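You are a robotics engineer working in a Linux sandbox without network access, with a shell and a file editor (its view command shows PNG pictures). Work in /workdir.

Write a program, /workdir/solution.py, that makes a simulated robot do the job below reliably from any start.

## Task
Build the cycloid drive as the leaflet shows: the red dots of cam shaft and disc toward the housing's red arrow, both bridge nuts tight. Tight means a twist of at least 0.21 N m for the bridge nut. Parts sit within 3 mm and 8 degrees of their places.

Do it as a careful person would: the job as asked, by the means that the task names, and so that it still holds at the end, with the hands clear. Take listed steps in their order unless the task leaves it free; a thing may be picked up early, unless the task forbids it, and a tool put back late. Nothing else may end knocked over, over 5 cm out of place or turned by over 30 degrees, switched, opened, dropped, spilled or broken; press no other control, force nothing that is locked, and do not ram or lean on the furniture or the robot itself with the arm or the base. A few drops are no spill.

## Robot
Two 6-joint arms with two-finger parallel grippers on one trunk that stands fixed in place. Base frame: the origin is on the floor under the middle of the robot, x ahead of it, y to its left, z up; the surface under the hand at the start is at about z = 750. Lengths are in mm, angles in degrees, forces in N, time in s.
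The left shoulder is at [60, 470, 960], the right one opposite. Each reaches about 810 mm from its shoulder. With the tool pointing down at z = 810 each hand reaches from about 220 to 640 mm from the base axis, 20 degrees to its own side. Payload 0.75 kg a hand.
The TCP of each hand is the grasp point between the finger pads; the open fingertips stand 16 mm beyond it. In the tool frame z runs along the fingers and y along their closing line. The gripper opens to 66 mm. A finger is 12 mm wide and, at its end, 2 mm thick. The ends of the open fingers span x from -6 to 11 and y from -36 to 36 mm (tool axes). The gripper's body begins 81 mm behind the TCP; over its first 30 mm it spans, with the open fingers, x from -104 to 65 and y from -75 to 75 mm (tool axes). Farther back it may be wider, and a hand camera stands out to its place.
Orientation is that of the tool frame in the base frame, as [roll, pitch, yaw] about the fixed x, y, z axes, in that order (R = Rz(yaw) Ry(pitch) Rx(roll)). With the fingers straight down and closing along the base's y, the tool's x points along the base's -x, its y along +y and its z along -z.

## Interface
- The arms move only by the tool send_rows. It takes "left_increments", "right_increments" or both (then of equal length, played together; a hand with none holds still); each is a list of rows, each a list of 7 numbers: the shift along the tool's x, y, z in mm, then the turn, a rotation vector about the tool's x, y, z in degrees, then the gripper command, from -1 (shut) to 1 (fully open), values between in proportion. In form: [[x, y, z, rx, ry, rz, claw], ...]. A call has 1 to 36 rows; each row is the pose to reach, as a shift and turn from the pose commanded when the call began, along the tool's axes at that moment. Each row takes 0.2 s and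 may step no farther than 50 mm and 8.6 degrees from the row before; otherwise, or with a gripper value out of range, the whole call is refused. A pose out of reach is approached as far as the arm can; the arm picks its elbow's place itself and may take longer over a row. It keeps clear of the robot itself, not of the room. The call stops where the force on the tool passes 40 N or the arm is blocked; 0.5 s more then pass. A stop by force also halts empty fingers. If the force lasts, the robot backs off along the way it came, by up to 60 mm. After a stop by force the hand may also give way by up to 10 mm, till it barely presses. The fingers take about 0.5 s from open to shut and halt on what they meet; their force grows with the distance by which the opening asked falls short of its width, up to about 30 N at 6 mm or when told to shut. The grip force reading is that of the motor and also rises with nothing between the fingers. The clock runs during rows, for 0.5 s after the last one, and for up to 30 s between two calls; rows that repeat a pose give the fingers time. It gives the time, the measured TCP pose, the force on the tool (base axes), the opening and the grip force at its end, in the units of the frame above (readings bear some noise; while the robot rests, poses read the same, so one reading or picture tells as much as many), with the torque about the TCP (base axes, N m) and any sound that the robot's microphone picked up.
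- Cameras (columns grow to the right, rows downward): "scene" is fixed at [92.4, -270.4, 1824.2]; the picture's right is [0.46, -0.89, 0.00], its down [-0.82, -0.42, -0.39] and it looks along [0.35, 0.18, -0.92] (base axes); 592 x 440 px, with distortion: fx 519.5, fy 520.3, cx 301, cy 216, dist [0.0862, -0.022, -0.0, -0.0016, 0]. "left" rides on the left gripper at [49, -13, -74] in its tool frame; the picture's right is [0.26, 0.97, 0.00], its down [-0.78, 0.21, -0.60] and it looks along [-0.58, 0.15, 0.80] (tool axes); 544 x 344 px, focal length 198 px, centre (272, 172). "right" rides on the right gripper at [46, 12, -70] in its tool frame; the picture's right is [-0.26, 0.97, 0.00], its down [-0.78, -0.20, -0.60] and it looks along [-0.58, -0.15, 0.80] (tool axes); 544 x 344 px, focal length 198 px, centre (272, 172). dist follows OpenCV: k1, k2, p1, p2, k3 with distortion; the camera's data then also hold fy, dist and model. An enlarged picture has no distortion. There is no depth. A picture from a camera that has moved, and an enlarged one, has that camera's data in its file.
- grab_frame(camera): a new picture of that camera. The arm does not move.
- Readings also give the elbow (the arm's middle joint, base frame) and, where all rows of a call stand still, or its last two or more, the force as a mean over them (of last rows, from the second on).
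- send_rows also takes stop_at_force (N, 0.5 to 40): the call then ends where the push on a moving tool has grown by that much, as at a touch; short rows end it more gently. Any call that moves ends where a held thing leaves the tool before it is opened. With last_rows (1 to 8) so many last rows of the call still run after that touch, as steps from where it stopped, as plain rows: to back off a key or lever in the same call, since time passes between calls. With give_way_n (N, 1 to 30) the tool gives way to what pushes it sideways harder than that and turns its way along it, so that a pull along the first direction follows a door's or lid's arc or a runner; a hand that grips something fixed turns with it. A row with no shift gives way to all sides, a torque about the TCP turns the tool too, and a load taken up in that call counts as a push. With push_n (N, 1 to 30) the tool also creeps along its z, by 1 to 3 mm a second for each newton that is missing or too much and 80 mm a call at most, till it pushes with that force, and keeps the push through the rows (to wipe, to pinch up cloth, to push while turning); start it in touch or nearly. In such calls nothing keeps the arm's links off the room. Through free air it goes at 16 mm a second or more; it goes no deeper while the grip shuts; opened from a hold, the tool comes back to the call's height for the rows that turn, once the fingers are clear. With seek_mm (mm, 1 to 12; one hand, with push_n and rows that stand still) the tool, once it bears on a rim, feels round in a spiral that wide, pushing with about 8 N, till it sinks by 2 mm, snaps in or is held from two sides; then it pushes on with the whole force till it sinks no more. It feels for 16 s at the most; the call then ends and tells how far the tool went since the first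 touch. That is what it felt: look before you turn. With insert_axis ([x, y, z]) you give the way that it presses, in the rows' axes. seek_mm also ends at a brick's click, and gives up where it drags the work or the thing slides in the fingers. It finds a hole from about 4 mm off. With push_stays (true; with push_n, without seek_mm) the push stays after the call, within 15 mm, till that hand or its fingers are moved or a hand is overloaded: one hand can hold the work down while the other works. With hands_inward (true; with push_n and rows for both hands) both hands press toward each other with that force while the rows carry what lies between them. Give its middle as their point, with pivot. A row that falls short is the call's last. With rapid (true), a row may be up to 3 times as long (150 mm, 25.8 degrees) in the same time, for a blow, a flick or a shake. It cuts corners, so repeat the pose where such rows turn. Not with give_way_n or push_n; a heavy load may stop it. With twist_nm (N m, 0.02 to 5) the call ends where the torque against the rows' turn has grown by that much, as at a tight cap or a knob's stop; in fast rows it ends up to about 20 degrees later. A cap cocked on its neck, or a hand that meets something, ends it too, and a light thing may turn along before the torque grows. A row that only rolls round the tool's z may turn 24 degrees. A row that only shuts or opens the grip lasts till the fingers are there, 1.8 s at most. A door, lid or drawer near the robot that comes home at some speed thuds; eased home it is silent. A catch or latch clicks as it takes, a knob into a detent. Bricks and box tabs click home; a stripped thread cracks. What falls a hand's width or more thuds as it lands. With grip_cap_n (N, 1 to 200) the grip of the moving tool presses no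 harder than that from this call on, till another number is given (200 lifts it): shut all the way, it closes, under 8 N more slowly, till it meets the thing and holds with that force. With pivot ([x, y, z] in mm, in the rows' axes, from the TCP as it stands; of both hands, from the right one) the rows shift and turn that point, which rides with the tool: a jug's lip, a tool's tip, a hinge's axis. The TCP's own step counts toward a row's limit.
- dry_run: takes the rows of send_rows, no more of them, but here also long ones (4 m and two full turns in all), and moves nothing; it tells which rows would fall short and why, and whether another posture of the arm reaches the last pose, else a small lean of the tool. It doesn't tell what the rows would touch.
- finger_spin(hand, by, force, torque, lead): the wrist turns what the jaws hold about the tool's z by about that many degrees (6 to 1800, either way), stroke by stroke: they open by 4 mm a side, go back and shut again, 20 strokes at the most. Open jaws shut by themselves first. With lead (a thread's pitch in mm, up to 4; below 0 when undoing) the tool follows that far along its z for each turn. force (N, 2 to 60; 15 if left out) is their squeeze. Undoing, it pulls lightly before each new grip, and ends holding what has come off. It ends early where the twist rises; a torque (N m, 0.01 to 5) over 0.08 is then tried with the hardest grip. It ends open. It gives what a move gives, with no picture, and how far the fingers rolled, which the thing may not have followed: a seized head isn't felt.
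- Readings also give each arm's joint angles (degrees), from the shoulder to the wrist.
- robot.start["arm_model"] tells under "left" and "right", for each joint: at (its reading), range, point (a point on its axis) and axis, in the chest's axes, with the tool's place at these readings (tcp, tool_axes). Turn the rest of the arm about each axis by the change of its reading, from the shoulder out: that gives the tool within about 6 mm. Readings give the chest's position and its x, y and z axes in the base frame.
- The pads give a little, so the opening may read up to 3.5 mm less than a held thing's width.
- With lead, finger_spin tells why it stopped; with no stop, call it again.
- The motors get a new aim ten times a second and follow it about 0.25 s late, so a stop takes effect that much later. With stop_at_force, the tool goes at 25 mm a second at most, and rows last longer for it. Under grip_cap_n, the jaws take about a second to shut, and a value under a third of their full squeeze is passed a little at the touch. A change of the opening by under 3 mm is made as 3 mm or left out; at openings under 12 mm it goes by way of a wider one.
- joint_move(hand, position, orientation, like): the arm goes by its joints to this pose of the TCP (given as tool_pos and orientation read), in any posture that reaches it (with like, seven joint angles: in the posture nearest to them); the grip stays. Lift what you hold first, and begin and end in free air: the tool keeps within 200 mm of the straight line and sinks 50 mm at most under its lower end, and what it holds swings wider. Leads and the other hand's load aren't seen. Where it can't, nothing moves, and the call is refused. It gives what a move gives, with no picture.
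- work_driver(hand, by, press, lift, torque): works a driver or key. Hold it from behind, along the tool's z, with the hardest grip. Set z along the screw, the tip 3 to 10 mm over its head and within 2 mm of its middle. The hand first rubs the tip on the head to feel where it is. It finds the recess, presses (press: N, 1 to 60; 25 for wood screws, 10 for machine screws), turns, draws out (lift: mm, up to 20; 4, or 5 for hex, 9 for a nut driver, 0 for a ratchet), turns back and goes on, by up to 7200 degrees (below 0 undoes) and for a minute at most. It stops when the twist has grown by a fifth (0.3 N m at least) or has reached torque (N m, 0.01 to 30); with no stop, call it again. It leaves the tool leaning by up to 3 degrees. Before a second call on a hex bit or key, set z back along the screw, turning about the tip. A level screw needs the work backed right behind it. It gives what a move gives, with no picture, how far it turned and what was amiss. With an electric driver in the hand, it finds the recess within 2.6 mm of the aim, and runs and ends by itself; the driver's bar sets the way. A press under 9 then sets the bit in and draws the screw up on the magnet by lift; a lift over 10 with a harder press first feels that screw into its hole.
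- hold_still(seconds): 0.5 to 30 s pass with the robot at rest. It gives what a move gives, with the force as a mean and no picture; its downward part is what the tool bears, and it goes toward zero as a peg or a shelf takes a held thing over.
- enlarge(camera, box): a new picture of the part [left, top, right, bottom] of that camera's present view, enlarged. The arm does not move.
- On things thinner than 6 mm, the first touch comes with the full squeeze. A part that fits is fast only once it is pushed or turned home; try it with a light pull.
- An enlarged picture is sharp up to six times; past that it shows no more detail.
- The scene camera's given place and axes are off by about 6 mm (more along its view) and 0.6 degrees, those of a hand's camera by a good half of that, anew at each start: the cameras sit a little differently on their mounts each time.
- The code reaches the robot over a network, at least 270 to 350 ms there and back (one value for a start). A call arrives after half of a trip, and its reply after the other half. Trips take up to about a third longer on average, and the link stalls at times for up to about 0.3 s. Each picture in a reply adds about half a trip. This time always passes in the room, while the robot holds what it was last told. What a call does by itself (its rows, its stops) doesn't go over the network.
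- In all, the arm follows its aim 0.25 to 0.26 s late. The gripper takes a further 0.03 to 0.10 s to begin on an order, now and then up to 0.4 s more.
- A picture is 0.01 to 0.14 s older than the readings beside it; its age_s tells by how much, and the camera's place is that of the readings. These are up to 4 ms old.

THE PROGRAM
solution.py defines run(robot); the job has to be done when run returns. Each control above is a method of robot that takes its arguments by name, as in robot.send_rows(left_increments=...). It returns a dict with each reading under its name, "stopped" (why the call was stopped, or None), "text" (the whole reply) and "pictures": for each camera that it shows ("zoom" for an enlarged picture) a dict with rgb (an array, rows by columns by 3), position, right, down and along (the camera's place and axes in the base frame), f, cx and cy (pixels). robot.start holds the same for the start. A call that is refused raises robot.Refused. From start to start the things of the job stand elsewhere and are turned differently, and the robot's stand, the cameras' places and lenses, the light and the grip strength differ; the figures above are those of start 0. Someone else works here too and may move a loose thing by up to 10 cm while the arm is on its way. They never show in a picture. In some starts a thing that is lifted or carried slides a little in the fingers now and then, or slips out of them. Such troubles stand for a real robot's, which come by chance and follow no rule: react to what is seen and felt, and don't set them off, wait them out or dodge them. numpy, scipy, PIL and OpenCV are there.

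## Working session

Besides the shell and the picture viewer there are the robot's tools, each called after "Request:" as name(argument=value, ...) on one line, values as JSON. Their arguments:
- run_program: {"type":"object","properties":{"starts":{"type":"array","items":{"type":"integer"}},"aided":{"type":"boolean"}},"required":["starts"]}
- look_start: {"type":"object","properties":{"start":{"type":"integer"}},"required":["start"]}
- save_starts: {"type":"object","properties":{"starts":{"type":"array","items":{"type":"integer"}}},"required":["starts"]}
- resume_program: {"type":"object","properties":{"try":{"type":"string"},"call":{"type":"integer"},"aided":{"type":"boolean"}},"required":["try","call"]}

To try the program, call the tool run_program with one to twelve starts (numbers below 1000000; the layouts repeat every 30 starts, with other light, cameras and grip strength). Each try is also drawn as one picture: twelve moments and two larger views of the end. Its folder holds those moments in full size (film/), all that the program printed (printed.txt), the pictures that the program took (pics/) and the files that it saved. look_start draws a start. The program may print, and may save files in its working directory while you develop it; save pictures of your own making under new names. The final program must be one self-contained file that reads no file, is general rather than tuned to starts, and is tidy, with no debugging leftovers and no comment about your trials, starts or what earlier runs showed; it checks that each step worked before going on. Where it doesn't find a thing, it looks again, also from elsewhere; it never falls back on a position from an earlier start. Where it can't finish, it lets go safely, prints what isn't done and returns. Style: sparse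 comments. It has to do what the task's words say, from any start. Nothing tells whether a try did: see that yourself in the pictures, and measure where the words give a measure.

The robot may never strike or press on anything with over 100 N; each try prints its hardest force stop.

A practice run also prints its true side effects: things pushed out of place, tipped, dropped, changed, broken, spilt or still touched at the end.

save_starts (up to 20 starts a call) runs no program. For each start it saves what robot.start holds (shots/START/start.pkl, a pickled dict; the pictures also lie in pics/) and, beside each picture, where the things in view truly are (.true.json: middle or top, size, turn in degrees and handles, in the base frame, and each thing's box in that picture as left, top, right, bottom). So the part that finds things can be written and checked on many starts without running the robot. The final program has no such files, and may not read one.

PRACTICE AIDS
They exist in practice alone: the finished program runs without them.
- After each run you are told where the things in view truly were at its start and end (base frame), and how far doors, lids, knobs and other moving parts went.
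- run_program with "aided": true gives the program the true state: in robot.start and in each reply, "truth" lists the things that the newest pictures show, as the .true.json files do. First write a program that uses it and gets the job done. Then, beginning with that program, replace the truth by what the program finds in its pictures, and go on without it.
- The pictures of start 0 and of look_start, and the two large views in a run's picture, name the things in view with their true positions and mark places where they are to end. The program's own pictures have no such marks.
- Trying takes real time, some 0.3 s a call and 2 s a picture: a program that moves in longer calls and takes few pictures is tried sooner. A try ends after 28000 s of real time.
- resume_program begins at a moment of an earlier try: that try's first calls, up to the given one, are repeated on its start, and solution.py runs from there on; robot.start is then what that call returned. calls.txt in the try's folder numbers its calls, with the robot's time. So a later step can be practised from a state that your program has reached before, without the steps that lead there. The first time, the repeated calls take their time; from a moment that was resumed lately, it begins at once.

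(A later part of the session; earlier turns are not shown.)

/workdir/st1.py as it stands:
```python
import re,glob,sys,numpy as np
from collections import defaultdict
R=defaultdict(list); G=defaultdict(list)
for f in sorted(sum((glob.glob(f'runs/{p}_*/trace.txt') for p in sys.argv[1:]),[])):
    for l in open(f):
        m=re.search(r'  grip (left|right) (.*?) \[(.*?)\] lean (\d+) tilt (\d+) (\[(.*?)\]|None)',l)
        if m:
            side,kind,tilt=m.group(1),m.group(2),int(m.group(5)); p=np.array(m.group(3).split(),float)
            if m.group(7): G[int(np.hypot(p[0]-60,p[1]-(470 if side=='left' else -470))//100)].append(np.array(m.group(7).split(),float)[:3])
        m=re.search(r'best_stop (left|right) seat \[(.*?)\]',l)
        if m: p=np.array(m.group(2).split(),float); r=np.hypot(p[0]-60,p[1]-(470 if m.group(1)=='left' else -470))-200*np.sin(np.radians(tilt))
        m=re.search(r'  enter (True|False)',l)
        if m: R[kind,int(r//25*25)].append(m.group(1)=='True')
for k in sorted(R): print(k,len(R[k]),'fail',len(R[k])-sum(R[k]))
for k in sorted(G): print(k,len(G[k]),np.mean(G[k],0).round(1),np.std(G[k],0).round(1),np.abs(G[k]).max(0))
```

```bash
cd /workdir && cat src/80_job.py src/90_run.py trace.py
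```

```text
# ---------------------------------------------------------------- handling parts

RETRIES = np.r_[np.zeros((2, 3)), polar(1.0, np.arange(3) * 120 * DEG)]
THREAD, PITCH, STROKE = 6.0, 1.0, -300 * DEG
SNUG_TWIST, TIGHT_TWIST = 0.12, 0.32


class Slipped(Exception):
    """The part is no longer held as it was."""


def sits(part, pose):
    return pose is not None and norm((pose - part.pose)[:2, 3]) < 2.8 and -4.5 < (pose - part.pose)[2, 3] < 2.8 \
        and lean(pose) < 6 * DEG


class Hands:
    """The moves that pick up, put down, insert and turn parts."""

    def __init__(self, robot):
        self.bench = Bench(robot)
        self.lost, self.origin = {}, None

    def descend(self, arm, pose, point, rises):
        """Lowers a point of the tool to these heights above where the pose has it, and gives the last miss."""
        arm.go([raised(arm, pose, rises[0])], 12)
        return [arm.steer(shift(Z * rise) @ pose, point) for rise in rises[1:]][-1]

    def grip(self, arm, thing, hold, part=None):
        """Shuts the fingers on a loose thing, or on a fitted part, where a last look shows it. Gives its pose."""
        bench, kind, part = self.bench, thing.kind, part or thing
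        bench.use(arm)
        tool, pad = thing.pose @ hold, carry(inverse(hold), Z * kind.level)
        roomy = bench.terrain(part).headroom(tool, finger_points(kind.width + ROOMY), 3) > 0.3
        arm.set_opening(kind.width + (ROOMY if roomy else SNUG))
        over = thing.corners[:, 2].max() - carry(tool, finger_points(kind.width))[:, 2].min()
        arm.failures.append(tool)
        travel(arm, bench.terrain(), raised(arm, tool, over + 20))
        seen = Thing(kind, thing.pose, np.array([4, 4, 1.5]), np.array([1.5, 1.5, 3]) * DEG)
        fit = sharpen(seen, arm.picture(box_around(thing.middle, kind.span / 2 + 9)), bench.bodies(part), 9)
        if fit.score < 0.45 or norm(seen.middle - thing.middle) > 9:
            return None
        for _ in range(3):
            miss = self.descend(arm, seen.pose @ hold, pad, (max(over + 3, 14), 6, 1))
            if norm(miss) > 1.5:
                miss = arm.steer(seen.pose @ hold, pad)
            if norm(miss) < 2.5:
                break
        if norm(miss) < 4.5:
            arm.open_to(0)
        if not kind.width - 4.5 < arm.opening < kind.width + 2.5:
            self.release(arm, kind.width + (ROOMY if roomy else SNUG))
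            return None
        arm.failures.pop()
        return seen.pose

    def release(self, arm, opening):
        arm.open_to(opening)
        arm.load = None
        arm.go([raised(arm, arm.tool, 15), raised(arm, arm.tool, 42)], (8, 20))

    def pick(self, arm, thing, hold):
        pose = self.grip(arm, thing, hold)
        self.bench.loose.remove(thing)
        if pose is None:
            self.lost[thing.kind] = thing.middle
            return
        arm.load = Thing(thing.kind, inverse(arm.tool) @ pose)
        arm.load.pose = shift(-Y * carry(arm.load.pose, Z * thing.kind.level)) @ arm.load.pose
        self.origin = thing.middle
        if thing.kind is BRIDGE:
            self.bench.rails.append((Shape().slab(32, 60, -RAILS, 0), thing.pose))

    def feel(self, arm):
        """Makes sure that the fingers still hold their part."""
        if arm.opening < arm.load.kind.width - 4.5:
            self.lost[arm.load.kind], arm.load = (arm.tool[:3, 3] + self.origin) / 2, None
            raise Slipped

    def inspect(self, arm, others=()):
        """Measures how the part lies in the fingers. Tells whether that is as thought, or None if it isn't seen."""
        self.feel(arm)
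        load, was = arm.load, arm.load.pose
        box = box_around(load.middle, min(load.kind.span / 2, 45) + 2, -12, 12)
        view = arm.picture(carry(arm.tool, box)).seen_from(arm.mount)
        view.screens = [(finger_solids(load.kind.width + 1), inverse(arm.mount))]
        fit = fit_held(load, view, [(shape, inverse(arm.tool) @ pose) for shape, pose in others])
        if fit and fit.score > 0.48:
            load.pose = fit.pose
            return norm(load.pose[:3, 3] - was[:3, 3]) < 4 and norm(load.pose[:3, 2] - was[:3, 2]) < 4 * DEG

    def held_as_thought(self, arm):
        verdict = self.inspect(arm)
        if verdict is None:
            raise Slipped
        return verdict

    def height(self, arm, target):
        """How far the held part is above the target."""
        self.feel(arm)
        return (arm.tool @ arm.load.pose)[2, 3] - target[2, 3]

    def set_down(self, arm, pose, blind=False):
        bench, load = self.bench, arm.load
        thing = Thing(load.kind, pose)
        settle(thing, bench.ground())
        travel(arm, bench.terrain(), raised(arm, thing.pose @ inverse(load.pose), 25))
        if not blind and not self.held_as_thought(arm):
            return
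        self.descend(arm, thing.pose @ inverse(load.pose), load.pose[:3, 3], (12, 4, 0, -3))
        if self.height(arm, thing.pose) > 4 and not blind:
            bench.rails.append((Shape().rod(25, 0, 40), upright(thing.pose, TABLE)))
            raise Slipped
        thing.pose = arm.tool @ load.pose
        settle(thing, bench.ground())
        bench.loose.append(thing)
        self.release(arm, load.kind.width + 22)

    def wiggle(self, arm):
        """Circles the fingertips a little, pressing a little more."""
        angle = np.arange(1, 25) * np.pi / 4
        size, circle = np.sin(angle / 6) * DEG, np.zeros((24, 6))
        circle[:, 1] = np.minimum(angle, 6) * 0.04 * DEG
        circle[:, 3:] = size[:, None] * np.c_[0.8 * np.cos(angle), 0.8 * np.sin(angle), 2 * np.sin(angle / 2)]
        arm.send(list(arm.aim + circle))

    def enter(self, arm, target, gate, depth=2.5):
        """Brings the held part through a gate above the target. Tells whether it went in."""
        mouth = shift(Z * gate) @ target @ inverse(arm.load.pose)
        arm.go([raised(arm, mouth, 13)], 12)
        arm.line_up(mouth, arm.load.pose[:3, 3])
        arm.sink(self.height(arm, target) - gate + depth + 2)
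        if self.height(arm, target) > gate - depth:
            arm.sink(2.5)
        if self.height(arm, target) > gate - depth:
            self.wiggle(arm)
        return self.height(arm, target) < gate - depth

    def press(self, arm, target):
        """Pushes the held part down to the target. Tells whether it got there."""
        tool, rises = target @ inverse(arm.load.pose), np.arange(self.height(arm, target), 0, -6)[1:]
        arm.go([raised(arm, tool, rise) for rise in [*rises, -3]], 3, onward=True)
        if self.height(arm, target) > 2.5:
            arm.steer(shift(Z * -3) @ tool, arm.load.pose[:3, 3])
        if self.height(arm, target) > 2.5:
            self.wiggle(arm)
        return self.height(arm, target) < 3

    def mesh(self, arm, target):
        """Turns the flange on the shaft bit by bit, till its pins drop into the disc's holes."""
        for spin in sorted(np.arange(-40, 46, 5) * DEG, key=abs)[1:]:
            turned = target @ turn(Z * spin)
            joints = raised(arm, turned @ inverse(arm.load.pose), 11)
            if arm.leeway(joints) > -3 * DEG:
                arm.go([raised(arm, arm.tool, 6), joints], 10)
                if self.press(arm, turned):
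                    return True
        return False

    def seat(self, arm, target, seat, housing):
        """Takes the held part through its gates and down to the target. Tells whether it is seen to be there."""
        if not (all(self.enter(arm, target, gate) for gate in seat.gates)
                and (self.press(arm, target) or arm.load.kind is FLANGE and self.mesh(arm, target))):
            return False
        self.inspect(arm, [(HOUSING.shape, housing)] + [part.body for part in self.bench.assembly(housing)])
        return lean(arm.tool @ arm.load.pose) < 7 * DEG and (self.height(arm, target) < 3 or self.press(arm, target))

    def start_thread(self, arm, target, turns):
        """Turns the held nut onto its stud, and tells whether it then withstands a light pull."""
        self.enter(arm, target, STUD - NUT_LEVEL)
        if self.height(arm, target) < THREAD + 1.8:
            arm.follow(arm.course(shift(Z * (THREAD - 4)) @ target @ turns @ inverse(arm.load.pose)))
        before = self.height(arm, target)
        arm.go([raised(arm, arm.tool, 8)], 4)
        return self.height(arm, target) < min(before + 3, THREAD + 3)

    def insert(self, arm, pose, seat):
        """Takes the held part to this pose in the housing's frame. Gives the housing's pose if it got there."""
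        bench, load, kind = self.bench, arm.load, arm.load.kind
        if kind is NUT:
            grips = np.array([turn(Z * spin) for spin in SPINS]) @ inverse(load.pose)
            _, hold, turns = best_turn(bench.terrain(), Thing(NUT, bench.housing.pose @ pose), STROKE, [arm], grips)
            pose = pose @ hold @ load.pose
        arm.failures.append(bench.housing.pose @ pose @ inverse(load.pose))
        for offset in RETRIES:
            tool = bench.housing.pose @ pose @ inverse(load.pose)
            over = CLUTTER + 14 - carry(tool, hull_points(arm))[:, 2].min()
            travel(arm, bench.terrain(), raised(arm, tool, max(over, seat.gates[0] + 25)))
            if not self.held_as_thought(arm):
                arm.failures.pop()
                return None
            housing = bench.sight_housing(arm, 65 if kind.radius < 20 and kind is not NUT else 90)
            if housing is None:
                arm.failures.pop()
                return None
            target = housing @ shift(offset) @ pose
            if self.start_thread(arm, target, turns) if kind is NUT else self.seat(arm, target, seat, housing):
                arm.failures.pop()
                return housing

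    def locate(self, part, housing=None):
        """Where looks show a part that should be in its seat, in the housing's frame; None if they don't."""
        bench, kind, pose = self.bench, part.kind, None
        for bearing in (None, 0, 70, -70):
            arm = bench.busy
            if bearing is not None:
                bench.face(arm, carry(bench.housing.pose, part.middle), 170, bearing, 20)
            if bearing is not None or housing is None:
                housing = bench.sight_housing(arm, 75)
            if housing is None:
                continue
            seen = Thing(kind, housing @ part.pose, np.array([1, 1, 2.5]), np.array([2, 2, 10]) * DEG)
            others = [(HOUSING.shape, housing)] + [other.body for other in bench.assembly(housing, part)]
            spins = np.outer((0, 12, -12, 24, -24, 36, -36) if kind is SHAFT else (0,), Z * DEG)
            view = arm.picture(box_around(seen.middle, kind.span / 2 + 5))
            if sharpen(seen, view, others, 3, turns=spins).score > (0.58 if kind is PIN else 0.45):
                pose = inverse(housing) @ seen.pose
                if sits(part, pose):
                    part.pose = standing(part.pose[:3, 3], yaw_of(pose))
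                    break
        return pose

    def measure(self, part):
        """Corrects a fitted part's turn by a look at it, and tells whether it is in its seat."""
        return sits(part, self.locate(part))

    def grip_to_turn(self, part, angle):
        """Grips a fitted part. Gives the arm, and the tool's poses for turning it toward that angle."""
        bench = self.bench
        for _ in range(4):
            thing = Thing(part.kind, bench.housing.pose @ part.pose)
            arms = sorted(bench.arms, key=lambda arm: arm is not bench.busy)
            arm, hold, turns = best_turn(bench.terrain(part), thing, angle, arms, holds(part.kind).reshape(-1, 4, 4))
            pose = self.grip(arm, thing, hold, part)
            if pose is not None:
                return arm, upright(pose, thing.pose[2, 3]) @ turns @ hold
            self.measure(part)
        raise Unfinished(f"the fitted {part.kind.name} can't be gripped")

    def twist(self, part, angle):
        """Turns a fitted part about its axis, as far toward that angle as one grip allows."""
        arm, tools = self.grip_to_turn(part, angle)
        motions = tools @ inverse(tools[0])
        arm.follow(arm.course(motions @ arm.tool)[1:])
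        part.pose = part.pose @ turn(turn_of(motions[-1]))
        self.release(arm, part.kind.width + SNUG + 2)

    def stroke(self, arm, tools):
        """Turns the held nut on through these poses, in short steps where it bears. Tells whether it is tight."""
        aims, count, peaks = arm.course(tools)[1:], 1, 0
        while len(aims) and peaks < 2:
            arm.follow(aims[:count])
            aims, count = aims[count:], 3 if arm.twist < SNUG_TWIST and not peaks else 1
            peaks += arm.twist > TIGHT_TWIST
        return peaks == 2

    def grip_again(self, arm, tools):
        """Turns the open fingers back round the nut and shuts them. Tells whether they hold it."""
        arm.follow(arm.course(tools[::-1]))
        if norm(arm.tool[:3, 3] - tools[0, :3, 3]) > 2.5:
            self.descend(arm, tools[0], Z * TIP, (12, 6, 1))
        arm.open_to(0)
        return abs(arm.opening - NUT.width + 1) < 3

    def screw_down(self, nut):
        """Turns a started nut, stroke by stroke, till it is tight."""
        arm, turned, tight = None, 0.0, False
        while not tight and turned < 2 * THREAD:
            if arm is None:
                arm, tools = self.grip_to_turn(nut, STROKE)
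            tight, sink = self.stroke(arm, tools), (len(tools) - 1) * NOTCH / (2 * np.pi) * PITCH
            fall = shift(-Z * np.clip(nut.pose[2, 3] - PLATE - NUT_LEVEL, 0, THREAD if tight else sink))
            nut.pose, tools, turned = fall @ nut.pose, fall @ tools, turned + sink
            arm.open_to(NUT.width + 13)
            if tight or turned >= 2 * THREAD or not self.grip_again(arm, tools):
                arm = self.release(arm, NUT.width + 13)
        return tight and self.measure(nut)


# ---------------------------------------------------------------- the job

class Fitter(Hands):
    """The leaflet's steps. Each can be called again, and goes on from where the work stands."""

    plan = None

    def fitted(self, kind):
        return [part for part in self.bench.fitted if part.kind is kind]

    def fetch(self, kind, seats):
        """Picks up the part of this kind that is easiest to bring to a seat."""
        bench = self.bench
        if kind in self.lost:
            bench.search_near(kind, self.lost.pop(kind))
        if not any(thing.kind is kind for thing in bench.loose):
            bench.search(kind)
        things, ground = [thing for thing in bench.loose if thing.kind is kind], bench.ground()
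        things = [thing for thing in things if ground.height(thing.middle) > TABLE + MAT_HEIGHT + 1] or things
        for detours in (False, True):
            self.plan = Plan(bench, min(things, key=lambda thing: abs(thing.pose[2, 2])), seats, detours)
            cost, thing = min(((self.plan.best_grip(thing)[0], thing) for thing in things), key=lambda item: item[0])
< truncated lines 304-311 >
...self.plan = Plan(bench, thing, seats, True)
        cost, arm, hold, thing.pose = self.plan.best_grip(thing)
        if cost == np.inf:
            raise Unfinished(f"no grip suits the {kind.name}")
        self.pick(arm, thing, hold)

    def replan(self, arm, seats):
        return Plan(self.bench, Thing(arm.load.kind, arm.tool @ arm.load.pose), seats, True)

    def deliver(self, arm, seats):
        """Takes the held part to a seat, or to a spot where it can be gripped better."""
        bench, kind = self.bench, arm.load.kind
        plan, self.plan = self.plan, None
        if plan is None or plan.best_stop(arm)[0] > 9:
            plan = self.replan(arm, seats)
        cost, pose, seat = plan.best_stop(arm)
        if cost == np.inf:
            self.put_aside(arm)
            return
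        if seat is None:
            self.set_down(arm, pose)
            return
        part = Thing(kind, inverse(plan.housing) @ pose)
        housing = self.insert(arm, part.pose, seat)
        if housing is None:
            return
        part.pose = standing(seat.pose[:3, 3] + Z * (THREAD - 0.5) * (kind is NUT),
                             yaw_of(inverse(housing) @ arm.tool @ arm.load.pose))
        bench.fitted.append(part)
        self.release(arm, kind.width + SNUG + 2)
        pose = self.locate(part, housing if kind is PIN else None)
        if not sits(part, pose):
            bench.fitted.remove(part)
            if pose is None:
                self.lost[kind] = carry(housing, part.middle)
            else:
                bench.loose.append(Thing(kind, bench.housing.pose @ pose))

    def install(self, kind, seats):
        """Brings a part of this kind to each of the seats."""
        bench, doubts = self.bench, 0
        for _ in range(24 + 8 * len(seats)):
            free = [seat for seat in seats
                    if all(norm(part.pose[:2, 3] - seat.pose[:2, 3]) > 5 for part in self.fitted(kind))]
            if not free:
                return
            try:
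                if not bench.busy.load:
                    self.fetch(kind, free)
                elif doubts > 2:
                    self.put_aside(bench.busy)
                else:
                    self.deliver(bench.busy, free)
            except (Stopped, Slipped):
                doubts += 1
            doubts *= bool(bench.busy.load)
        raise Unfinished(f"the {kind.name} could not be fitted")

    def put_aside(self, arm):
        cost, pose, _ = self.replan(arm, []).best_stop(arm)
        if cost == np.inf:
            raise Unfinished(f"the {arm.load.kind.name} can't be put down anywhere")
        self.set_down(arm, pose, blind=True)

    def take_off(self, part):
        arm, tools = self.grip_to_turn(part, NOTCH)
        self.bench.fitted.remove(part)
        arm.load = Thing(part.kind, inverse(arm.tool) @ self.bench.housing.pose @ part.pose)
        self.origin = arm.tool[:3, 3]
        self.put_aside(arm)

    def cam_error(self):
        shaft, = self.fitted(SHAFT)
        if not self.measure(shaft):
            raise Unfinished("the cam shaft is not in its place")
        return yaw_of(shaft.pose)

    def point_cam(self, tolerance):
        for attempt in range(8):
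            error = self.cam_error()
            if abs(error) < tolerance + attempt * 0.4 * DEG:
                return
            self.twist(*self.fitted(SHAFT), -error)
        raise Unfinished("the cam's dot does not point to the arrow")

    def fit_pins(self):
        self.install(PIN, [Seat(hole - 8 * Z, 0, (8,)) for hole in RING])

    def fit_shaft(self):
        self.install(SHAFT, [Seat(-CAM_FOOT * Z, 0, (CAM_FOOT,))])
        self.point_cam(5 * DEG)

    def fit_bush(self):
        self.install(BUSH, [Seat(ECCENTRIC * X, 0, (SHAFT_TOP - CAM_FOOT, CAM_TOP - CAM_FOOT))])
        self.point_cam(5 * DEG)

    def fit_disc(self):
        self.install(DISC, [Seat(ECCENTRIC * X, 0, (19.2,))])

    def fit_flange(self):
        for _ in range(4):
            for flange in self.fitted(FLANGE):
                self.take_off(flange)
            self.point_cam(2.5 * DEG)
            self.install(FLANGE, [Seat(2.7 * Z, 0, (SHAFT_TOP - CAM_FOOT - 20,))])
            if abs(self.cam_error()) < 6.5 * DEG:
                return
        raise Unfinished("the cam turns away from the arrow under the flange")

    def fit_bridge(self):
        self.install(BRIDGE, [Seat(BRIDGE_LEVEL * Z, 0, (STUD - BRIDGE_LEVEL,))])

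    def fit_nuts(self):
        self.install(NUT, [Seat(post + NUT_LEVEL * Z, 0, (STUD - NUT_LEVEL,)) for post in POSTS])
        first, second = self.fitted(NUT)
        for nut in (second, first, second):
            if not (self.screw_down(nut) or self.screw_down(nut)):
                raise Unfinished("a bridge nut does not get tight")

    def withdraw(self):
        """Puts down what a hand still holds, and clears the work."""
        bench = self.bench
        arm = bench.busy or bench.arms[0]
        with contextlib.suppress(Unfinished, Stopped, Slipped, arm.robot.Refused):
            if arm.load:
                self.put_aside(arm)
        with contextlib.suppress(Stopped, arm.robot.Refused):
            travel(arm, bench.terrain(), bench.rest_joints(arm))


def run(robot):
    fitter = Fitter(robot)
    steps = [("finding the parts", fitter.bench.survey), ("the ring pins", fitter.fit_pins),
             ("the cam shaft", fitter.fit_shaft), ("the bush", fitter.fit_bush), ("the disc", fitter.fit_disc),
             ("the flange", fitter.fit_flange), ("the bridge", fitter.fit_bridge), ("the nuts", fitter.fit_nuts)]
    stops = 0
    while steps:
        try:
            steps[0][1]()
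            steps.pop(0)
        except (Stopped, Slipped, Unfinished, robot.Refused) as trouble:
            stops += 1
            if stops > 4 or isinstance(trouble, Unfinished):
                print(f"Not done: {', '.join(name for name, _ in steps)}; {trouble}.")
                break
    fitter.withdraw()
    if not steps:
        print("The drive is built and both nuts are tight.")

# ======== development harness ========
import sys, os, pickle, time, traceback
sys.path.insert(0,'/workdir')
np.set_printoptions(precision=2,suppress=True,linewidth=220)
LOG=open('trace.txt','w'); NOW=[0.0,0]; NK=[0]; TRUTH=[None]; KEEP=[False]
U=np.r_[1,1,1,DEG,DEG,DEG]
def say(*a): print(f'{NOW[0]:6.0f} #{NOW[1]}',*a,file=LOG,flush=True)
class Rec2:
    def __init__(s,robot):
        s._r=robot; s.start=robot.start; s.Refused=robot.Refused
        if 'left' not in s.start.get('pictures',{}) or 'right' not in s.start['pictures']: s.start=pickle.load(open('/workdir/shots/0/start.pkl','rb'))
    def __getattr__(s,name):
        def f(**kw):
            NOW[1]+=1
            r=getattr(s._r,name)(**kw); NOW[0]=r.get('time_s',NOW[0])
            tr={t['name']:t for t in r.get('truth',[]) or []}
            if 'drive housing' in tr: TRUTH[0]={n.split()[-1]:round(float(wrap((tr[n]['yaw']-tr['drive housing']['yaw'])*DEG)/DEG)) for n in('cam shaft','lobed disc','output flange') if n in tr}
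            if r.get('stopped'): say('STOPPED',name,r['stopped'])
            for l in r.get('text','').split('\n'):
                if 'sound' in l.lower() or 'crack' in l or 'thud' in l or 'out of reach' in l: say('SOUND',l[:150])
            return r
        return f
def keep(view,items,name):
    im=np.clip(255*(view.rgb/230.)**.7,0,255).astype(np.uint8)
    for sh,T,oth in items:
        P,_,_=view.contour(sh,T,oth)
        for u in view.project(P): cv2.circle(im,tuple(int(round(a*16)) for a in u),8,(0,255,0),-1,cv2.LINE_AA,4)
    cv2.imwrite(f'k{NK[0]:03d}_{name}.jpg',im[...,::-1]); NK[0]+=1
_sharpen=sharpen
def sharpen(thing,view,others=(),*a,**k):
    was=thing.pose; f=_sharpen(thing,view,others,*a,**k); who=sys._getframe(1).f_code.co_name
    if who not in('search_parts','scrutinise','survey','<listcomp>'):
        say(f'  see {who} {thing.kind.name} k{NK[0]} sc {f.score:.2f} sh {f.share:.2f} d',gap(was,thing.pose)/U); keep(view,[(thing.shape,f.pose,others)],who)
    return f
_scr=scrutinise
def scrutinise(thing,views,others):
    was=thing.pose; s=_scr(thing,views,others); say(f'  study {thing.kind.name} k{NK[0]} n{len(views)} sc {s:.2f}',thing.middle,'lean',round(lean(thing.pose)/DEG,1),'d',gap(was,thing.pose)/U)
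    for v in views: keep(v,[(thing.shape,_sharpen(Thing(thing.kind,thing.pose,1.5,.2*DEG),v,others).pose,others)],'study')
    return s
_af=align_flange
def align_flange(fl,views,others):
    t=_af(fl,views,others); say('  flange yaw',round(yaw_of(fl.pose)/DEG,1),f'k{NK[0]}',np.round(t[::6]),t.max().round())
    for v in views:
        p=_sharpen(Thing(FLANGE,fl.pose,2,.2*DEG),v,others).pose; keep(v,[(flange_pins(),p,[(Shape().rod(36,17.3,22.3),p)])],'flange')
def wrapm(cls,name,fmt):
    f=getattr(cls,name)
    def g(*a,**k):
        try: r=f(*a,**k)
        except Exception as e: say(' ',name,'raised',repr(e)); raise
        say(' ',name,*fmt(r,*a,**k)); return r
    setattr(cls,name,g)
def st(a): return f"F{np.array(a.reply[a.side+'_ft_force']).round()} op{a.opening}"
def off(a,target):
    p=inverse(target)@a.tool@a.load.pose; return np.r_[(a.tool@a.load.pose)[:3,3]-target[:3,3],lean(p)/DEG,yaw_of(p)/DEG]
wrapm(Hands,'descend',lambda r,s,a,*x,**k:(r,st(a)))
wrapm(Hands,'enter',lambda r,s,a,t,g,d=0:(r,g,off(a,t)))
wrapm(Hands,'wiggle',lambda r,s,a:(st(a),))
wrapm(Hands,'press',lambda r,s,a,t:(r,off(a,t),st(a)))
wrapm(Hands,'mesh',lambda r,s,a,t:(r,off(a,t),st(a)))
wrapm(Hands,'start_thread',lambda r,s,a,t,u:(r,len(u),off(a,t),st(a)))
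wrapm(Hands,'stroke',lambda r,s,a,q:(r,len(q),a.reply[a.side+'_ft_torque'],'z',round(a.tool[2,3]-TABLE-PLATE-NUT_LEVEL-TIP,1),st(a)))
_fo=Arm.follow
def follow(a,aims):
    _fo(a,aims)
    if a.twist>0.17 and a.opening<31: say('  twist',len(aims),a.twist,round((a.aim-a.joints)[5]/DEG,1),st(a))
Arm.follow=follow
wrapm(Hands,'grip_again',lambda r,s,a,t:(r,a.tool[:3,3]-t[0,:3,3],st(a)))
wrapm(Hands,'screw_down',lambda r,s,n:(r,))
wrapm(Hands,'insert',lambda r,s,a,p,seat:(r is not None,st(a)))
wrapm(Hands,'grip',lambda r,s,a,t,h,p=None:(a.side,t.kind.name,t.middle.round(),'lean',round(lean(t.pose)/DEG),'tilt',round(float(tilt_of(h))/DEG),None if r is None else gap(a.tool,r@h)/U,st(a)))
wrapm(Hands,'inspect',lambda r,s,a,o=():(r,carry(a.load.pose,Z*a.load.kind.level),a.load.pose[:3,2]))
wrapm(Hands,'set_down',lambda r,s,a,p,blind=0:(p[:3,3],round(lean(p)/DEG),blind))
wrapm(Hands,'locate',lambda r,s,p,h=None:(None if r is None else (r[:3,3]-p.pose[:3,3],round(lean(r)/DEG,1)),p.kind.name,'yaw',round(yaw_of(p.pose)/DEG,1),TRUTH[0] if p.kind is not PIN else ''))
wrapm(Hands,'twist',lambda r,s,p,an:(round(an/DEG),))
wrapm(Fitter,'install',lambda r,s,k,seats:('DONE',k.name,f'cpu {time.process_time():.0f}'))
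wrapm(Fitter,'take_off',lambda r,s,p:())
wrapm(Bench,'follow_housing',lambda r,s,a:(s.housing.pose[:3,3],yaw_of(s.housing.pose)/DEG))
wrapm(Bench,'search_near',lambda r,s,k,p:(k.name,p))
wrapm(Plan,'best_stop',lambda r,s,a:(a.side,round(float(r[0]),1),'seat' if r[2] else 'spot',r[1][:3,3].round(),round(lean(r[1])/DEG)))
wrapm(Arm,'line_up',lambda r,a,p,pt:(carry(a.tool,pt)-carry(p,pt),'bend',round(a.joints[2]/DEG)))
wrapm(Hands,'seat',lambda r,s,a,t,*x:(r,off(a,t)))
_fh=fit_held
def fit_held(load,view,others=()):
    f=_fh(load,view,others)
    if f: say(f'  held {load.kind.name} k{NK[0]} sc {f.score:.2f} sh {f.share:.2f} d',gap(load.pose,f.pose)/U); keep(view,[(load.shape,f.pose,others)],'held')
    return f
wrapm(Bench,'sweep',lambda r,*a:(len(r),'views'))
wrapm(Bench,'search',lambda r,s,k:(k.name,))
wrapm(Bench,'calibrate_arm',lambda r,s,a:(a.side,r,len(s.sightings),a.errors[:6]/DEG))
wrapm(Bench,'collect',lambda r,s,k,*a:([x.name for x in k],[(*t.middle.round().astype(int).tolist(),round(lean(t.pose)/DEG),round(float(getattr(t,'score',0)),2)) for x in k for t in s.loose if t.kind is x]))
_jog=Arm.jog
def jog(a,step,pace=4.0):
    was=a.joints; _jog(a,step,pace)
    if a.load: say('      jog',sys._getframe(1).f_code.co_name,step/DEG,'got',(a.joints-was)/DEG,(a.tool@a.load.pose)[:3,3])
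Arm.jog=jog
_pl=Arm.play
def play(a,rows):
    was=a.joints; r=_pl(a,rows); rep=np.array(a.reply[a.side+'_joint angles'])
    if sys._getframe(1).f_code.co_name=='send' and (np.abs(a.aim-a.joints).max()>5*DEG or abs(rep[5]-a.joints[4]/DEG)>1):
        say('ASTRAY',a.side,len(rows),'from',(was/DEG).round(),'aim',(a.aim/DEG).round(),'is',(a.joints/DEG).round(),'rep',rep,[l[:200] for l in a.reply['text'].split('\n') if not l.startswith(('left_','right_','chest','time'))])
    return r
Arm.play=play
KINDS={k.name:k for k in (HOUSING,MAT,STAND,PIN,SHAFT,BUSH,DISC,FLANGE,BRIDGE,NUT)}
def dump(f,name):
    b=f.bench; P=lambda L:[(t.kind.name,t.pose) for t in L]
    pickle.dump(dict(call=NOW[1],housing=b.housing.pose,mats=P(b.mats),loose=P(b.loose),fitted=P(b.fitted),extent=b.extent,busy=b.busy.side,rails=[p for _,p in b.rails],
        arms={a.side:dict(errors=a.errors,aim=a.aim,ways=a.ways,claw=a.claw,given_mount=a.given_mount,joints=a.joints,load=a.load and (a.load.kind.name,a.load.pose),wide=(a.wide.focal,a.wide.centre)) for a in b.arms}),open(f'state_{name}.pkl','wb'))
    say('STATE',name)
def restore(b,path):
    d=pickle.load(open(path,'rb')); NOW[1]=d['call']; T=lambda L:[Thing(KINDS[n],p) for n,p in L]
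    b.housing=Thing(HOUSING,d['housing']); b.mats=T(d['mats']); b.loose=T(d['loose']); b.fitted=T(d['fitted']); b.extent=d['extent']; b.rails=[(Shape().slab(32,60,-RAILS,0),p) for p in d['rails']]
    for a in b.arms:
        e=dict(d['arms'][a.side]); w=e.pop('wide'); a.wide=View(Image(np.zeros((344,544,3),np.uint8)),*w,np.eye(4)); a.__dict__.update(e); a.load=a.load and Thing(KINDS[a.load[0]],a.load[1])
        if a.side==d['busy']: b.busy=a
    for a in b.arms: a.read(a.robot.hold_still(seconds=0.5))
    return d
def truth(r,*names):
    return [(t['name'][-6:],t['centre'],t['yaw'],t['tilt'],{k:v for k,v in t.items() if k not in('name','centre','yaw','tilt','size','foot_top_z','box')}) for t in r.get('truth',[]) if any(n in t['name'] for n in names)]

def staged(name):
    f=getattr(Fitter,name)
    def g(s): f(s); dump(s,name[4:])
    setattr(Fitter,name,g)
for n in ('pins','shaft','bush','disc','flange','bridge','nuts'): staged('fit_'+n)
_ft=Fitter.fetch
def fetch(s,kind,seats): dump(s,f'f{NOW[1]}'); return _ft(s,kind,seats)
Fitter.fetch=fetch
_run=run
def run(robot):
    try:
        R=Rec2(robot); _run(R); verdict(R)
    except Exception: say(traceback.format_exc()); print('CRASH',traceback.format_exc()[-300:])
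def verdict(R):
    if 'truth' not in R.start: return
    r=R.grab_frame(camera='scene'); pickle.dump(r.get('truth'),open('end_truth.pkl','wb')); say('END',TRUTH[0])
def resume(robot,path,*names):
    f=Fitter(Rec2(robot)); restore(f.bench,path)
    try:
        for n in names: getattr(f,'fit_'+n)()
        f.withdraw()
    except Exception: say(traceback.format_exc()); print('FAILED',traceback.format_exc()[-300:])
```

```bash
cd /workdir && sed -n 296,316p src/80_job.py; cat src/48_find.py
```

```text
            bench.search_near(kind, self.lost.pop(kind))
        if not any(thing.kind is kind for thing in bench.loose):
            bench.search(kind)
        things, ground = [thing for thing in bench.loose if thing.kind is kind], bench.ground()
        things = [thing for thing in things if ground.height(thing.middle) > TABLE + MAT_HEIGHT + 1] or things
        for detours in (False, True):
            self.plan = Plan(bench, min(things, key=lambda thing: abs(thing.pose[2, 2])), seats, detours)
            cost, thing = min(((self.plan.best_grip(thing)[0], thing) for thing in things), key=lambda item: item[0])
            if cost < 7:
                break
        if kind is not PIN or cost == np.inf or lies(thing.pose):
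            if not bench.study(thing):
                bench.loose.remove(thing)
                self.lost[kind] = thing.middle
                return
            self.plan = Plan(bench, thing, seats, True)
        cost, arm, hold, thing.pose = self.plan.best_grip(thing)
        if cost == np.inf:
            raise Unfinished(f"no grip suits the {kind.name}")
        self.pick(arm, thing, hold)



# ---------------------------------------------------------------- finding things

WORKSPACE = np.array([(190.0, -620.0), (650.0, 520.0)])
ON_SIDE = turn(-Y * np.pi / 2)  # mark up, as the cam shaft rolls to rest


def ground_points(low, high, step):
    return lattice(np.arange(low[0], high[0], step), np.arange(low[1], high[1], step), (TABLE,))


def search_mats(views):
    """The two dark squares on the light table, from all views laid together."""
    step, low = 3.0, WORKSPACE[0] - 60
    points = ground_points(low, WORKSPACE[1] + 60, step) + Z * MAT_HEIGHT
    total, count = np.zeros(len(points)), np.zeros(len(points))
    for view in views:
        seen = view.shows(points, [OWN_FRAME])
        total[seen] += np.log(sample(view.rgb, view.project(points[seen])).mean(1) + 10)
        count[seen] += 1
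    size = (len(np.unique(points[:, 0])), -1)
    light = np.where(count > 0, total / np.maximum(count, 1), np.nan).reshape(size).astype(np.float32)
    along = np.linspace(-0.45, 0.45, 16) * MAT_SIDE
    best, yaws = np.zeros(light.shape), np.zeros(light.shape)
    margin = int(MAT_SIDE / step)
    padded = np.pad(light, margin, constant_values=np.nan)

    def moved(offset):
        i, j = np.rint(offset[:2] / step).astype(int) + margin
        return padded[i:i + light.shape[0], j:j + light.shape[1]]

    for yaw in np.arange(0, 90, 3) * DEG:
        score = 0
        for out, across in (polar(1, yaw + np.array([k, k + 1]) * np.pi / 2) for k in range(4)):
            for place in out * MAT_SIDE / 2 + along[:, None] * across:
                score += np.nan_to_num(np.clip(moved(place + 7 * out) - moved(place - 7 * out), -0.3, 0.3))
        yaws[score > best] = yaw
        best = np.maximum(best, score)
    mats, best = [], best.ravel() / (0.3 * 4 * len(along))
    while len(mats) < 2 and best.max() > 0.4:
        at = points[best.argmax()] * [1, 1, 0] + Z * TABLE
        mats.append(Thing(MAT, standing(at, yaws.ravel()[best.argmax()])))
        best[np.linalg.norm(points - at, axis=1) < MAT_SIDE] = 0
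    return mats


def sharpen(thing, view, others=(), reach=5.0, slack=(0.2, 0.1 * DEG), turns=((0, 0, 0),), least=0.4):
    """Corrects the thing's pose by one more view, and gives the fit."""
    slack, middle = np.repeat(slack, 3), thing.middle
    view = view.coarse(middle, thing.kind.detail)
    step = max(0.8, reach / 12, 1.0 / view.scale(middle))
    starts = [shift(middle) @ turn(vector) @ shift(-middle) @ thing.pose for vector in turns]
    found = match(view, thing.shape, starts, grid(reach, step, view.pose[:3, :2].T), step, others, keep=2)
    room = np.linalg.inv(thing.spread + np.diag(slack ** 2))
    spans = np.array([1.6, 0.9, 0.5, 0.3]) * max(1.0, step / 1.2) ** np.array([1, 1, 0.5, 0])
    fits = [Fit(view, thing.shape, pose, thing.pose, room, others, spans) for _, pose in found or [(0, thing.pose)]]
    if found and thing.kind in (PIN, SHAFT) and view.scale(middle) > 4:
        starts = [shift(unit(middle - view.eye) * depth) @ found[0][1] for depth in range(-4, 5, 2)]
        found = match(view, thing.shape, starts, grid(2.4, 0.4, view.pose[:3, :2].T), 0.45, others, keep=2)
        fits += [Fit(view, thing.shape, pose, thing.pose, room, others, (0.7, 0.5, 0.3)) for _, pose in found]
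    fit = max(fits, key=lambda item: item.score)
    if fit.score > least:
        firmness, pull = fit.softened(slack)
        thing.learn(firmness, firmness @ gap(thing.pose, fit.pose) + pull)
    return fit


def fit_held(load, view, others=()):
    """The fit of a part between the fingers, where it may have slid, and swung about their closing line."""
    kind, pad = load.kind, np.array([PAD_X, 0, TIP - 4])
    view = view.coarse(load.middle, kind.detail)
    small, found = view.coarse(load.middle, 4.0), []
    offsets = lattice(np.arange(-16, 17) / 2, (-0.4, 0, 0.4), np.arange(-24, 29) / 2)
    for pitch in np.sinh(np.arange(-14, 15) / 4) * 3 * DEG:
        pose = shift(pad) @ turn(Y * pitch) @ shift(-pad) @ load.pose
        points, normals, _ = small.contour(kind.shape, pose, others)
        if len(points) >= 12:
            thin = slice(None, None, len(points) // 120 + 1)
            oddness = np.log1p(((offsets / [1, 0.4, 0.8]) ** 2).sum(1) + (pitch / (1.5 * DEG)) ** 2)
            scores = small.scan(points[thin], normals[thin], offsets) - 0.025 * oddness
            found.append((scores.max(), shift(offsets[scores.argmax()]) @ pose))
    firmness = loose(np.array([0.4, 0.3, 0.3]), np.array([1, 1, 2]) * DEG)
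    spans = (np.clip(kind.span / 36, 0.8, 1.6), 0.8, 0.5, 0.3)
    fits = [(score, Fit(view, kind.shape, pose, pose, firmness, others, spans))
            for score, pose in sorted(found, key=lambda item: -item[0])[:3]]
    return max(fits, key=lambda item: item[0] + item[1].score, default=(0, None))[1]


@functools.lru_cache(maxsize=None)
def rests(kind, step):
    """The ways in which such a part may rest, with its middle over the origin."""
    def yaws(arc, radius):
        count = int(arc * radius / (2.5 * step)) + 1
        return [turn(Z * arc * k / count) for k in range(count)]

    poses = yaws(kind.period, {SHAFT: ECCENTRIC, FLANGE: 0}.get(kind, kind.radius))
    if kind.rolls:
        poses += [yaw @ ON_SIDE for yaw in yaws(np.pi * (2 - kind.reversible), kind.span / 2.5)]
    if kind is BUSH:
        poses += [yaw @ turn(Y * 24 * DEG) for yaw in yaws(2 * np.pi, 5)]
    poses = [pose @ shift(-kind.middle) for pose in poses]
    return np.array([shift(-Z * carry(pose, kind.corners)[:, 2].min()) @ pose for pose in poses])


def streaks(eye):
    """Lines along the side of a pin that faces the eye, where its gloss draws stripes."""
    points = np.concatenate([polar(PIN.radius, heading(eye) + side * DEG, np.linspace(3, PIN.height - 3, 7))
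                             for side in (-36, -12, 12, 36)])
    return points, np.tile(Z, (len(points), 1))


@functools.lru_cache(maxsize=2000)
def rough_outline(kind, way, glossy):
    eye = 250 * unit(np.array(way))
    points, tangents = kind.shape.outline(eye)
    thin = slice(None, None, len(points) // 60 + 1)
    lines = [(points[thin], tangents[thin])] + [streaks(eye)] * glossy
    return tuple(np.concatenate(column) for column in zip(*lines))


def glance(kind, pose, view, step, offsets):
    """How well a view agrees with such a part in this pose, for each shift of it."""
    small = view.coarse(pose[:3, 3], 1.8 / step)
    way = tuple(np.rint(6 * unit((view.eye - pose[:3, 3]) @ pose[:3, :3])))
    return small.scan(*small.place(rough_outline(kind, way, kind is PIN and lies(pose)), pose), offsets)


def rating(kind, fit):
    """The fit's score; for a lying pin, its stripes count as well."""
    if kind is not PIN or not lies(fit.pose):
        return fit.score
    small = fit.view.coarse(fit.pose[:3, 3], 2.0)
    gloss = small.scan(*small.place(streaks(carry(inverse(fit.pose), small.eye)), fit.pose), np.zeros((1, 3)))[0]
    return fit.score + 0.4 * (min(gloss, 0.55) - 0.4)


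def candidates(kind, view, ground, step, count):
    """The likeliest poses of such a part on these points of the ground, by one view."""
    inner = Z * min(kind.height / 2, 14)
    points = ground[view.shows(ground + inner, border=8)]
    if len(points):
        points = points[view.coarse(points.mean(0), 1.8 / step).likely(kind, points + inner)]
    tiles = (points[:, :2] // max(64, kind.span)) @ [1, 100]
    poses, found = rests(kind, step), []
    for tile in np.unique(tiles):
        places = points[tiles == tile]
        centre = places.mean(0)
        scores = np.array([glance(kind, pose, view, step, places - centre) for pose in shift(centre) @ poses])
        best = scores.max(0)
        while best.max() > 0.22:
            k = best.argmax()
            found.append((best[k], shift(places[k]) @ poses[scores[:, k].argmax()]))
            best[np.linalg.norm(places - places[k], axis=1) < min(kind.span / 2, 20)] = 0
    return [pose for _, pose in sorted(found, key=lambda item: -item[0])[:count]]


def clash(thing, other):
    """Whether two things would fill the same room."""
    def inside(a, b):
        points = carry(inverse(b.pose) @ a.pose, np.r_[0.6 * a.kind.corners + 0.4 * a.kind.middle, [a.kind.middle]])
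        return any(solid.distance(points).min() < -0.5 for solid in b.shape.solids)

    near = norm(thing.middle - other.middle) < (thing.kind.span + other.kind.span) / 2
    return near and (inside(thing, other) or inside(other, thing))


def agreement(scores):
    """The views' mean score without the worst; one view alone counts for little."""
    return np.mean((sorted(scores)[::-1] + [0.28, 0.28])[:max(2, len(scores) - 1)])


def search_parts(kind, count, views, ground, known, others, area, ceiling):
    """Likely parts of a kind, each with a score for how well the views agree on it."""
    step = float(np.clip(kind.span / 28, 1.8, 3.5))
    points = ground_points(*area, step)
    points[:, 2] = ground.height(points)
    points = points[points[:, 2] < ceiling] + Z * RAILS * (kind is BRIDGE)
    guesses = [Thing(kind, pose, 2.5, 8 * DEG) for view in views
               for pose in candidates(kind, view, points, step, 40 if kind.rolls else 6)]
    guesses = [thing for thing in guesses if not any(clash(thing, other) for other in known)]
    corners = np.array([thing.corners[::len(kind.corners) // 10 + 1] for thing in guesses])
    showing = {thing: [] for thing in guesses}
    for view in views if guesses else ():
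        for thing, seen in zip(guesses, view.shows(corners.reshape(-1, 3), others).reshape(len(guesses), -1)):
            if seen.mean() > 0.6:
                showing[thing].append((glance(kind, thing.pose, view, step, grid(1.4 * step, step / 2)).max(), view))
    tried, found = [], []
    for thing in sorted(guesses, key=lambda guess: -agreement([score for score, _ in showing[guess]])):
        if sum(norm(thing.middle - middle) < 7 for middle in tried) > 1 or len(tried) > 10 + 3 * count:
            continue
        if any(clash(thing, other) for other in found if other.score > 0.6):
            continue
        tried.append(thing.middle)
        best = sorted(showing[thing], key=lambda item: -item[0])[:4]
        thing.score = agreement([rating(kind, sharpen(thing, view, others, 4, (1.0, 0.3 * DEG))) for _, view in best])
        found.append(thing)
    return found


def variants(thing):
    """The thing, and copies in the poses that it could be mistaken for."""
    if thing.kind is SHAFT and lies(thing.pose):
        cam, rolls = shift(ECCENTRIC * X), heading(thing.pose[2]) + np.array([0, 40, -40]) * DEG
        return [Thing(SHAFT, thing.pose @ cam @ turn(Z * roll) @ inverse(cam), 3.0, 8 * DEG) for roll in rolls]
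    axis, turns = thing.pose[:3, 2], [np.zeros(3)]
    if len(thing.kind.marks):
        turns += [axis * k * np.pi / 4 for k in range(1, 8)]
    if thing.kind is BUSH:
        turns += list(polar(14 * DEG, np.arange(6) * np.pi / 3))
    copies = [Thing(thing.kind, thing.pose, 3.0, 8 * DEG) for _ in turns]
    for other, vector in zip(copies, turns):
        other.turn_by(vector)
    return copies


def scrutinise(thing, views, others):
    """Settles the thing's pose by close views, and tells how well they agree with it."""
    rated = []
    for other in variants(thing):
        fits = [sharpen(other, view, others, 7, (0.8, 0.3 * DEG)) for view in views]
        score = np.mean([rating(thing.kind, fit) for fit in fits])
        red = [v for fit in fits for v in fit.view.redness(carry(fit.pose, thing.kind.marks), [(thing.shape, fit.pose)])]
        rated.append((score + 0.2 * np.mean(red + [0]), score, other.pose))
    _, score, thing.pose = max(rated, key=lambda item: item[0])
    return score


def align_flange(flange, views, others):
    """Turns the flange's pose to where low views show its pins."""
    pins, spins, total = flange_pins(), np.arange(0, 90, 0.5) * DEG, 0
    for view in views:
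        seen = Thing(FLANGE, flange.pose, 2.0, 0.5 * DEG)
        pose = sharpen(seen, view, others).pose
        small, plate = view.coarse(seen.middle, 2.0), Shape().rod(36, 17.3, 22.3)
        outlines = [small.contour(pins, pose @ turn(Z * spin), others + [(plate, pose)]) for spin in spins]
        total += np.array([len(points) and len(points) * small.scan(points, normals, np.zeros((1, 3)))[0]
                           for points, normals, _ in outlines])
    flange.pose = flange.pose @ turn(Z * spins[np.argmax(total)])
    return total


def settle(thing, ground):
    """Puts the thing's pose squarely on the ground that it is nearest to."""
    kind, axis = thing.kind, thing.pose[:3, 2]
    levels = np.r_[ground.height(thing.corners), ground.height(thing.corners, 3)]
    tip = np.cross(axis, unit(axis * (1 - Z if lies(thing.pose) else Z)))
    if norm(tip) < (12 if np.ptp(levels) < 1 else 4) * DEG:
        thing.turn_by(tip)
    if kind is BRIDGE:
        levels = np.r_[levels, levels + RAILS]
    rises = levels - thing.corners[:, 2].min()
    rise = rises[np.abs(rises).argmin()]
    thing.pose = shift(Z * rise * (abs(rise) < 5)) @ thing.pose
```

```bash
cd /workdir && python3 st1.py 035; grep -n "twist\|STOPPED\|stroke\|screw_down\|follow_h" runs/035_start47/trace.txt | tail -60 | cut -c1-170
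```

```text
517:  1596 #792   twist 1 0.35 2.2 F[-1. -2. -1.] op29.9
518:  1596 #792   stroke True 42 [-0.05, 0.12, 0.35] z 6.9 F[-1. -2. -1.] op29.9
522:  1601 #797   screw_down True
526:  1638 #818   stroke False 42 [-0.03, 0.07, 0.04] z 12.1 F[0. 0. 0.] op30.2
528:  1676 #837   stroke False 42 [0.27, -0.07, 0.07] z 9.9 F[-4. -7.  0.] op29.9
530:  1713 #856   stroke False 42 [-0.11, 0.19, 0.01] z 9.1 F[3. 5. 0.] op29.3
532:  1751 #875   stroke False 42 [-0.15, 0.41, 0.02] z 7.9 F[ 6. 10.  1.] op29.3
534:  1788 #894   stroke False 42 [0.23, -0.11, 0.02] z 8.4 F[-3. -3.  0.] op29.3
536:  1826 #913   stroke False 42 [0.32, -0.09, 0.03] z 7.5 F[-3. -4.  0.] op29.3
538:  1847 #922   twist 3 0.24 1.4 F[ -6. -10.   0.] op29.3
539:  1848 #923   twist 1 0.38 2.4 F[-4. -6.  0.] op29.3
540:  1850 #924   twist 1 0.41 2.7 F[-6. -8.  0.] op29.6
541:  1850 #924   stroke True 42 [0.16, -0.1, 0.41] z 6.4 F[-6. -8.  0.] op29.6
545:  1855 #929   screw_down True
549:  1870 #937   twist 1 0.24 1.7 F[5. 3. 3.] op29.3
550:  1872 #938   twist 1 0.28 1.8 F[ 4.  1. -0.] op29.6
551:  1876 #941   twist 3 0.22 1.2 F[ 5. -4.  3.] op20.9
552:  1881 #944 STOPPED send_rows stopped in row 2 (right hand): the held thing left the tool; the commanded pose is now the measured one
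553:  1884 #946   stroke raised Stopped('stopped in row 2 (right hand): the held thing left the tool; the commanded pose is now the measured one')
554:  1884 #946   screw_down raised Stopped('stopped in row 2 (right hand): the held thing left the tool; the commanded pose is now the measured one')
559:  1899 #954   twist 1 0.24 2.0 F[5. 3. 1.] op29.6
560:  1903 #957   twist 1 0.24 1.3 F[6. 2. 1.] op25.2
561:  1905 #959   twist 1 0.23 1.8 F[ 3. -6.  6.] op20.6
562:  1908 #961   twist 3 0.23 1.6 F[ -7. -17.  14.] op7.5
563:  1910 #962 STOPPED send_rows stopped in row 2 (right hand): the held thing left the tool; the commanded pose is now the measured one
564:  1914 #964   stroke raised Stopped('stopped in row 2 (right hand): the held thing left the tool; the commanded pose is now the measured one')
565:  1914 #964   screw_down raised Stopped('stopped in row 2 (right hand): the held thing left the tool; the commanded pose is now the measured one')
570:  1927 #971   twist 1 0.22 1.9 F[4. 3. 4.] op29.3
571:  1928 #972   twist 1 0.27 2.1 F[4. 3. 1.] op29.9
572:  1930 #974   twist 1 0.19 1.5 F[ 6.  2. -3.] op29.0
573:  1939 #979 STOPPED send_rows stopped in row 4 (right hand): the held thing left the tool; the commanded pose is now the measured one
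574:  1942 #981   stroke raised Stopped('stopped in row 4 (right hand): the held thing left the tool; the commanded pose is now the measured one')
575:  1942 #981   screw_down raised Stopped('stopped in row 4 (right hand): the held thing left the tool; the commanded pose is now the measured one')
585:  1962 #994   twist 1 0.3 1.9 F[4. 2. 2.] op29.6
586:  1967 #997   twist 1 0.19 1.1 F[-3. -9.  7.] op25.2
587:  1968 #998   twist 1 0.3 1.6 F[ -3. -10.  11.] op23.2
588:  1969 #999   twist 1 0.34 2.1 F[ -5. -12.  10.] op21.2
589:  1970 #1000   twist 1 0.26 1.2 F[ -8. -16.  14.] op18.3
590:  1972 #1001   twist 1 0.26 1.4 F[-10. -17.  12.] op15.1
591:  1974 #1003   twist 1 0.22 0.7 F[-11. -17.  13.] op7.0
592:  1976 #1004 STOPPED send_rows stopped in row 2 (right hand): the held thing left the tool; the commanded pose is now the measured one
593:  1979 #1006   stroke raised Stopped('stopped in row 2 (right hand): the held thing left the tool; the commanded pose is now the measured one')
594:  1979 #1006   screw_down raised Stopped('stopped in row 2 (right hand): the held thing left the tool; the commanded pose is now the measured one')
599:  1987 #1011   see follow_housing housing k162 sc 0.83 sh 0.42 d [ 1.39 -0.27  0.1  -0.15 -0.13 -0.56]
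600:  1987 #1011   see follow_housing housing k163 sc 0.82 sh 0.42 d [-1.58  2.71  0.09 -0.17 -0.1   3.4 ]
601:  1987 #1011   see follow_housing housing k164 sc 0.32 sh 0.46 d [0. 0. 0. 0. 0. 0.]
602:  1987 #1011   see follow_housing housing k165 sc 0.40 sh 0.44 d [ 0.64 -0.59  1.47  0.02 -0.12  3.82]
603:  1987 #1011   see follow_housing housing k166 sc 0.31 sh 0.42 d [0. 0. 0. 0. 0. 0.]
604:  1987 #1011   see follow_housing housing k167 sc 0.38 sh 0.40 d [0. 0. 0. 0. 0. 0.]
605:  1987 #1011   follow_housing [370.58 -65.81 750.  ] -168.9495811213309
612:  2005 #1022   twist 1 0.35 2.1 F[-1. -2.  0.] op29.6
613:  2006 #1023   twist 1 0.27 1.8 F[-1. -3.  1.] op29.9
614:  2008 #1025   twist 1 0.33 2.2 F[-2. -6.  6.] op29.0
615:  2008 #1025   stroke True 36 [-0.01, -0.14, 0.33] z 7.3 F[-2. -6.  6.] op29.0
619:  2014 #1030   screw_down True
623:  2034 #1041   twist 3 0.26 1.9 F[ 0. -7.  4.] op20.6
624:  2037 #1043   twist 3 0.2 1.2 F[-11. -20.   6.] op7.2
625:  2039 #1044 STOPPED send_rows stopped in row 2 (right hand): the held thing left the tool; the commanded pose is now the measured one
626:  2042 #1046   stroke raised Stopped('stopped in row 2 (right hand): the held thing left the tool; the commanded pose is now the measured one')
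627:  2042 #1046   screw_down raised Stopped('stopped in row 2 (right hand): the held thing left the tool; the commanded pose is now the measured one')Traceback (most recent call last):
  File "/workdir/st1.py", line 13, in <module>
    if m: R[kind,int(r//25*25)].append(m.group(1)=='True')
                     ^
NameError: name 'r' is not defined. Did you mean: 'R'?
```

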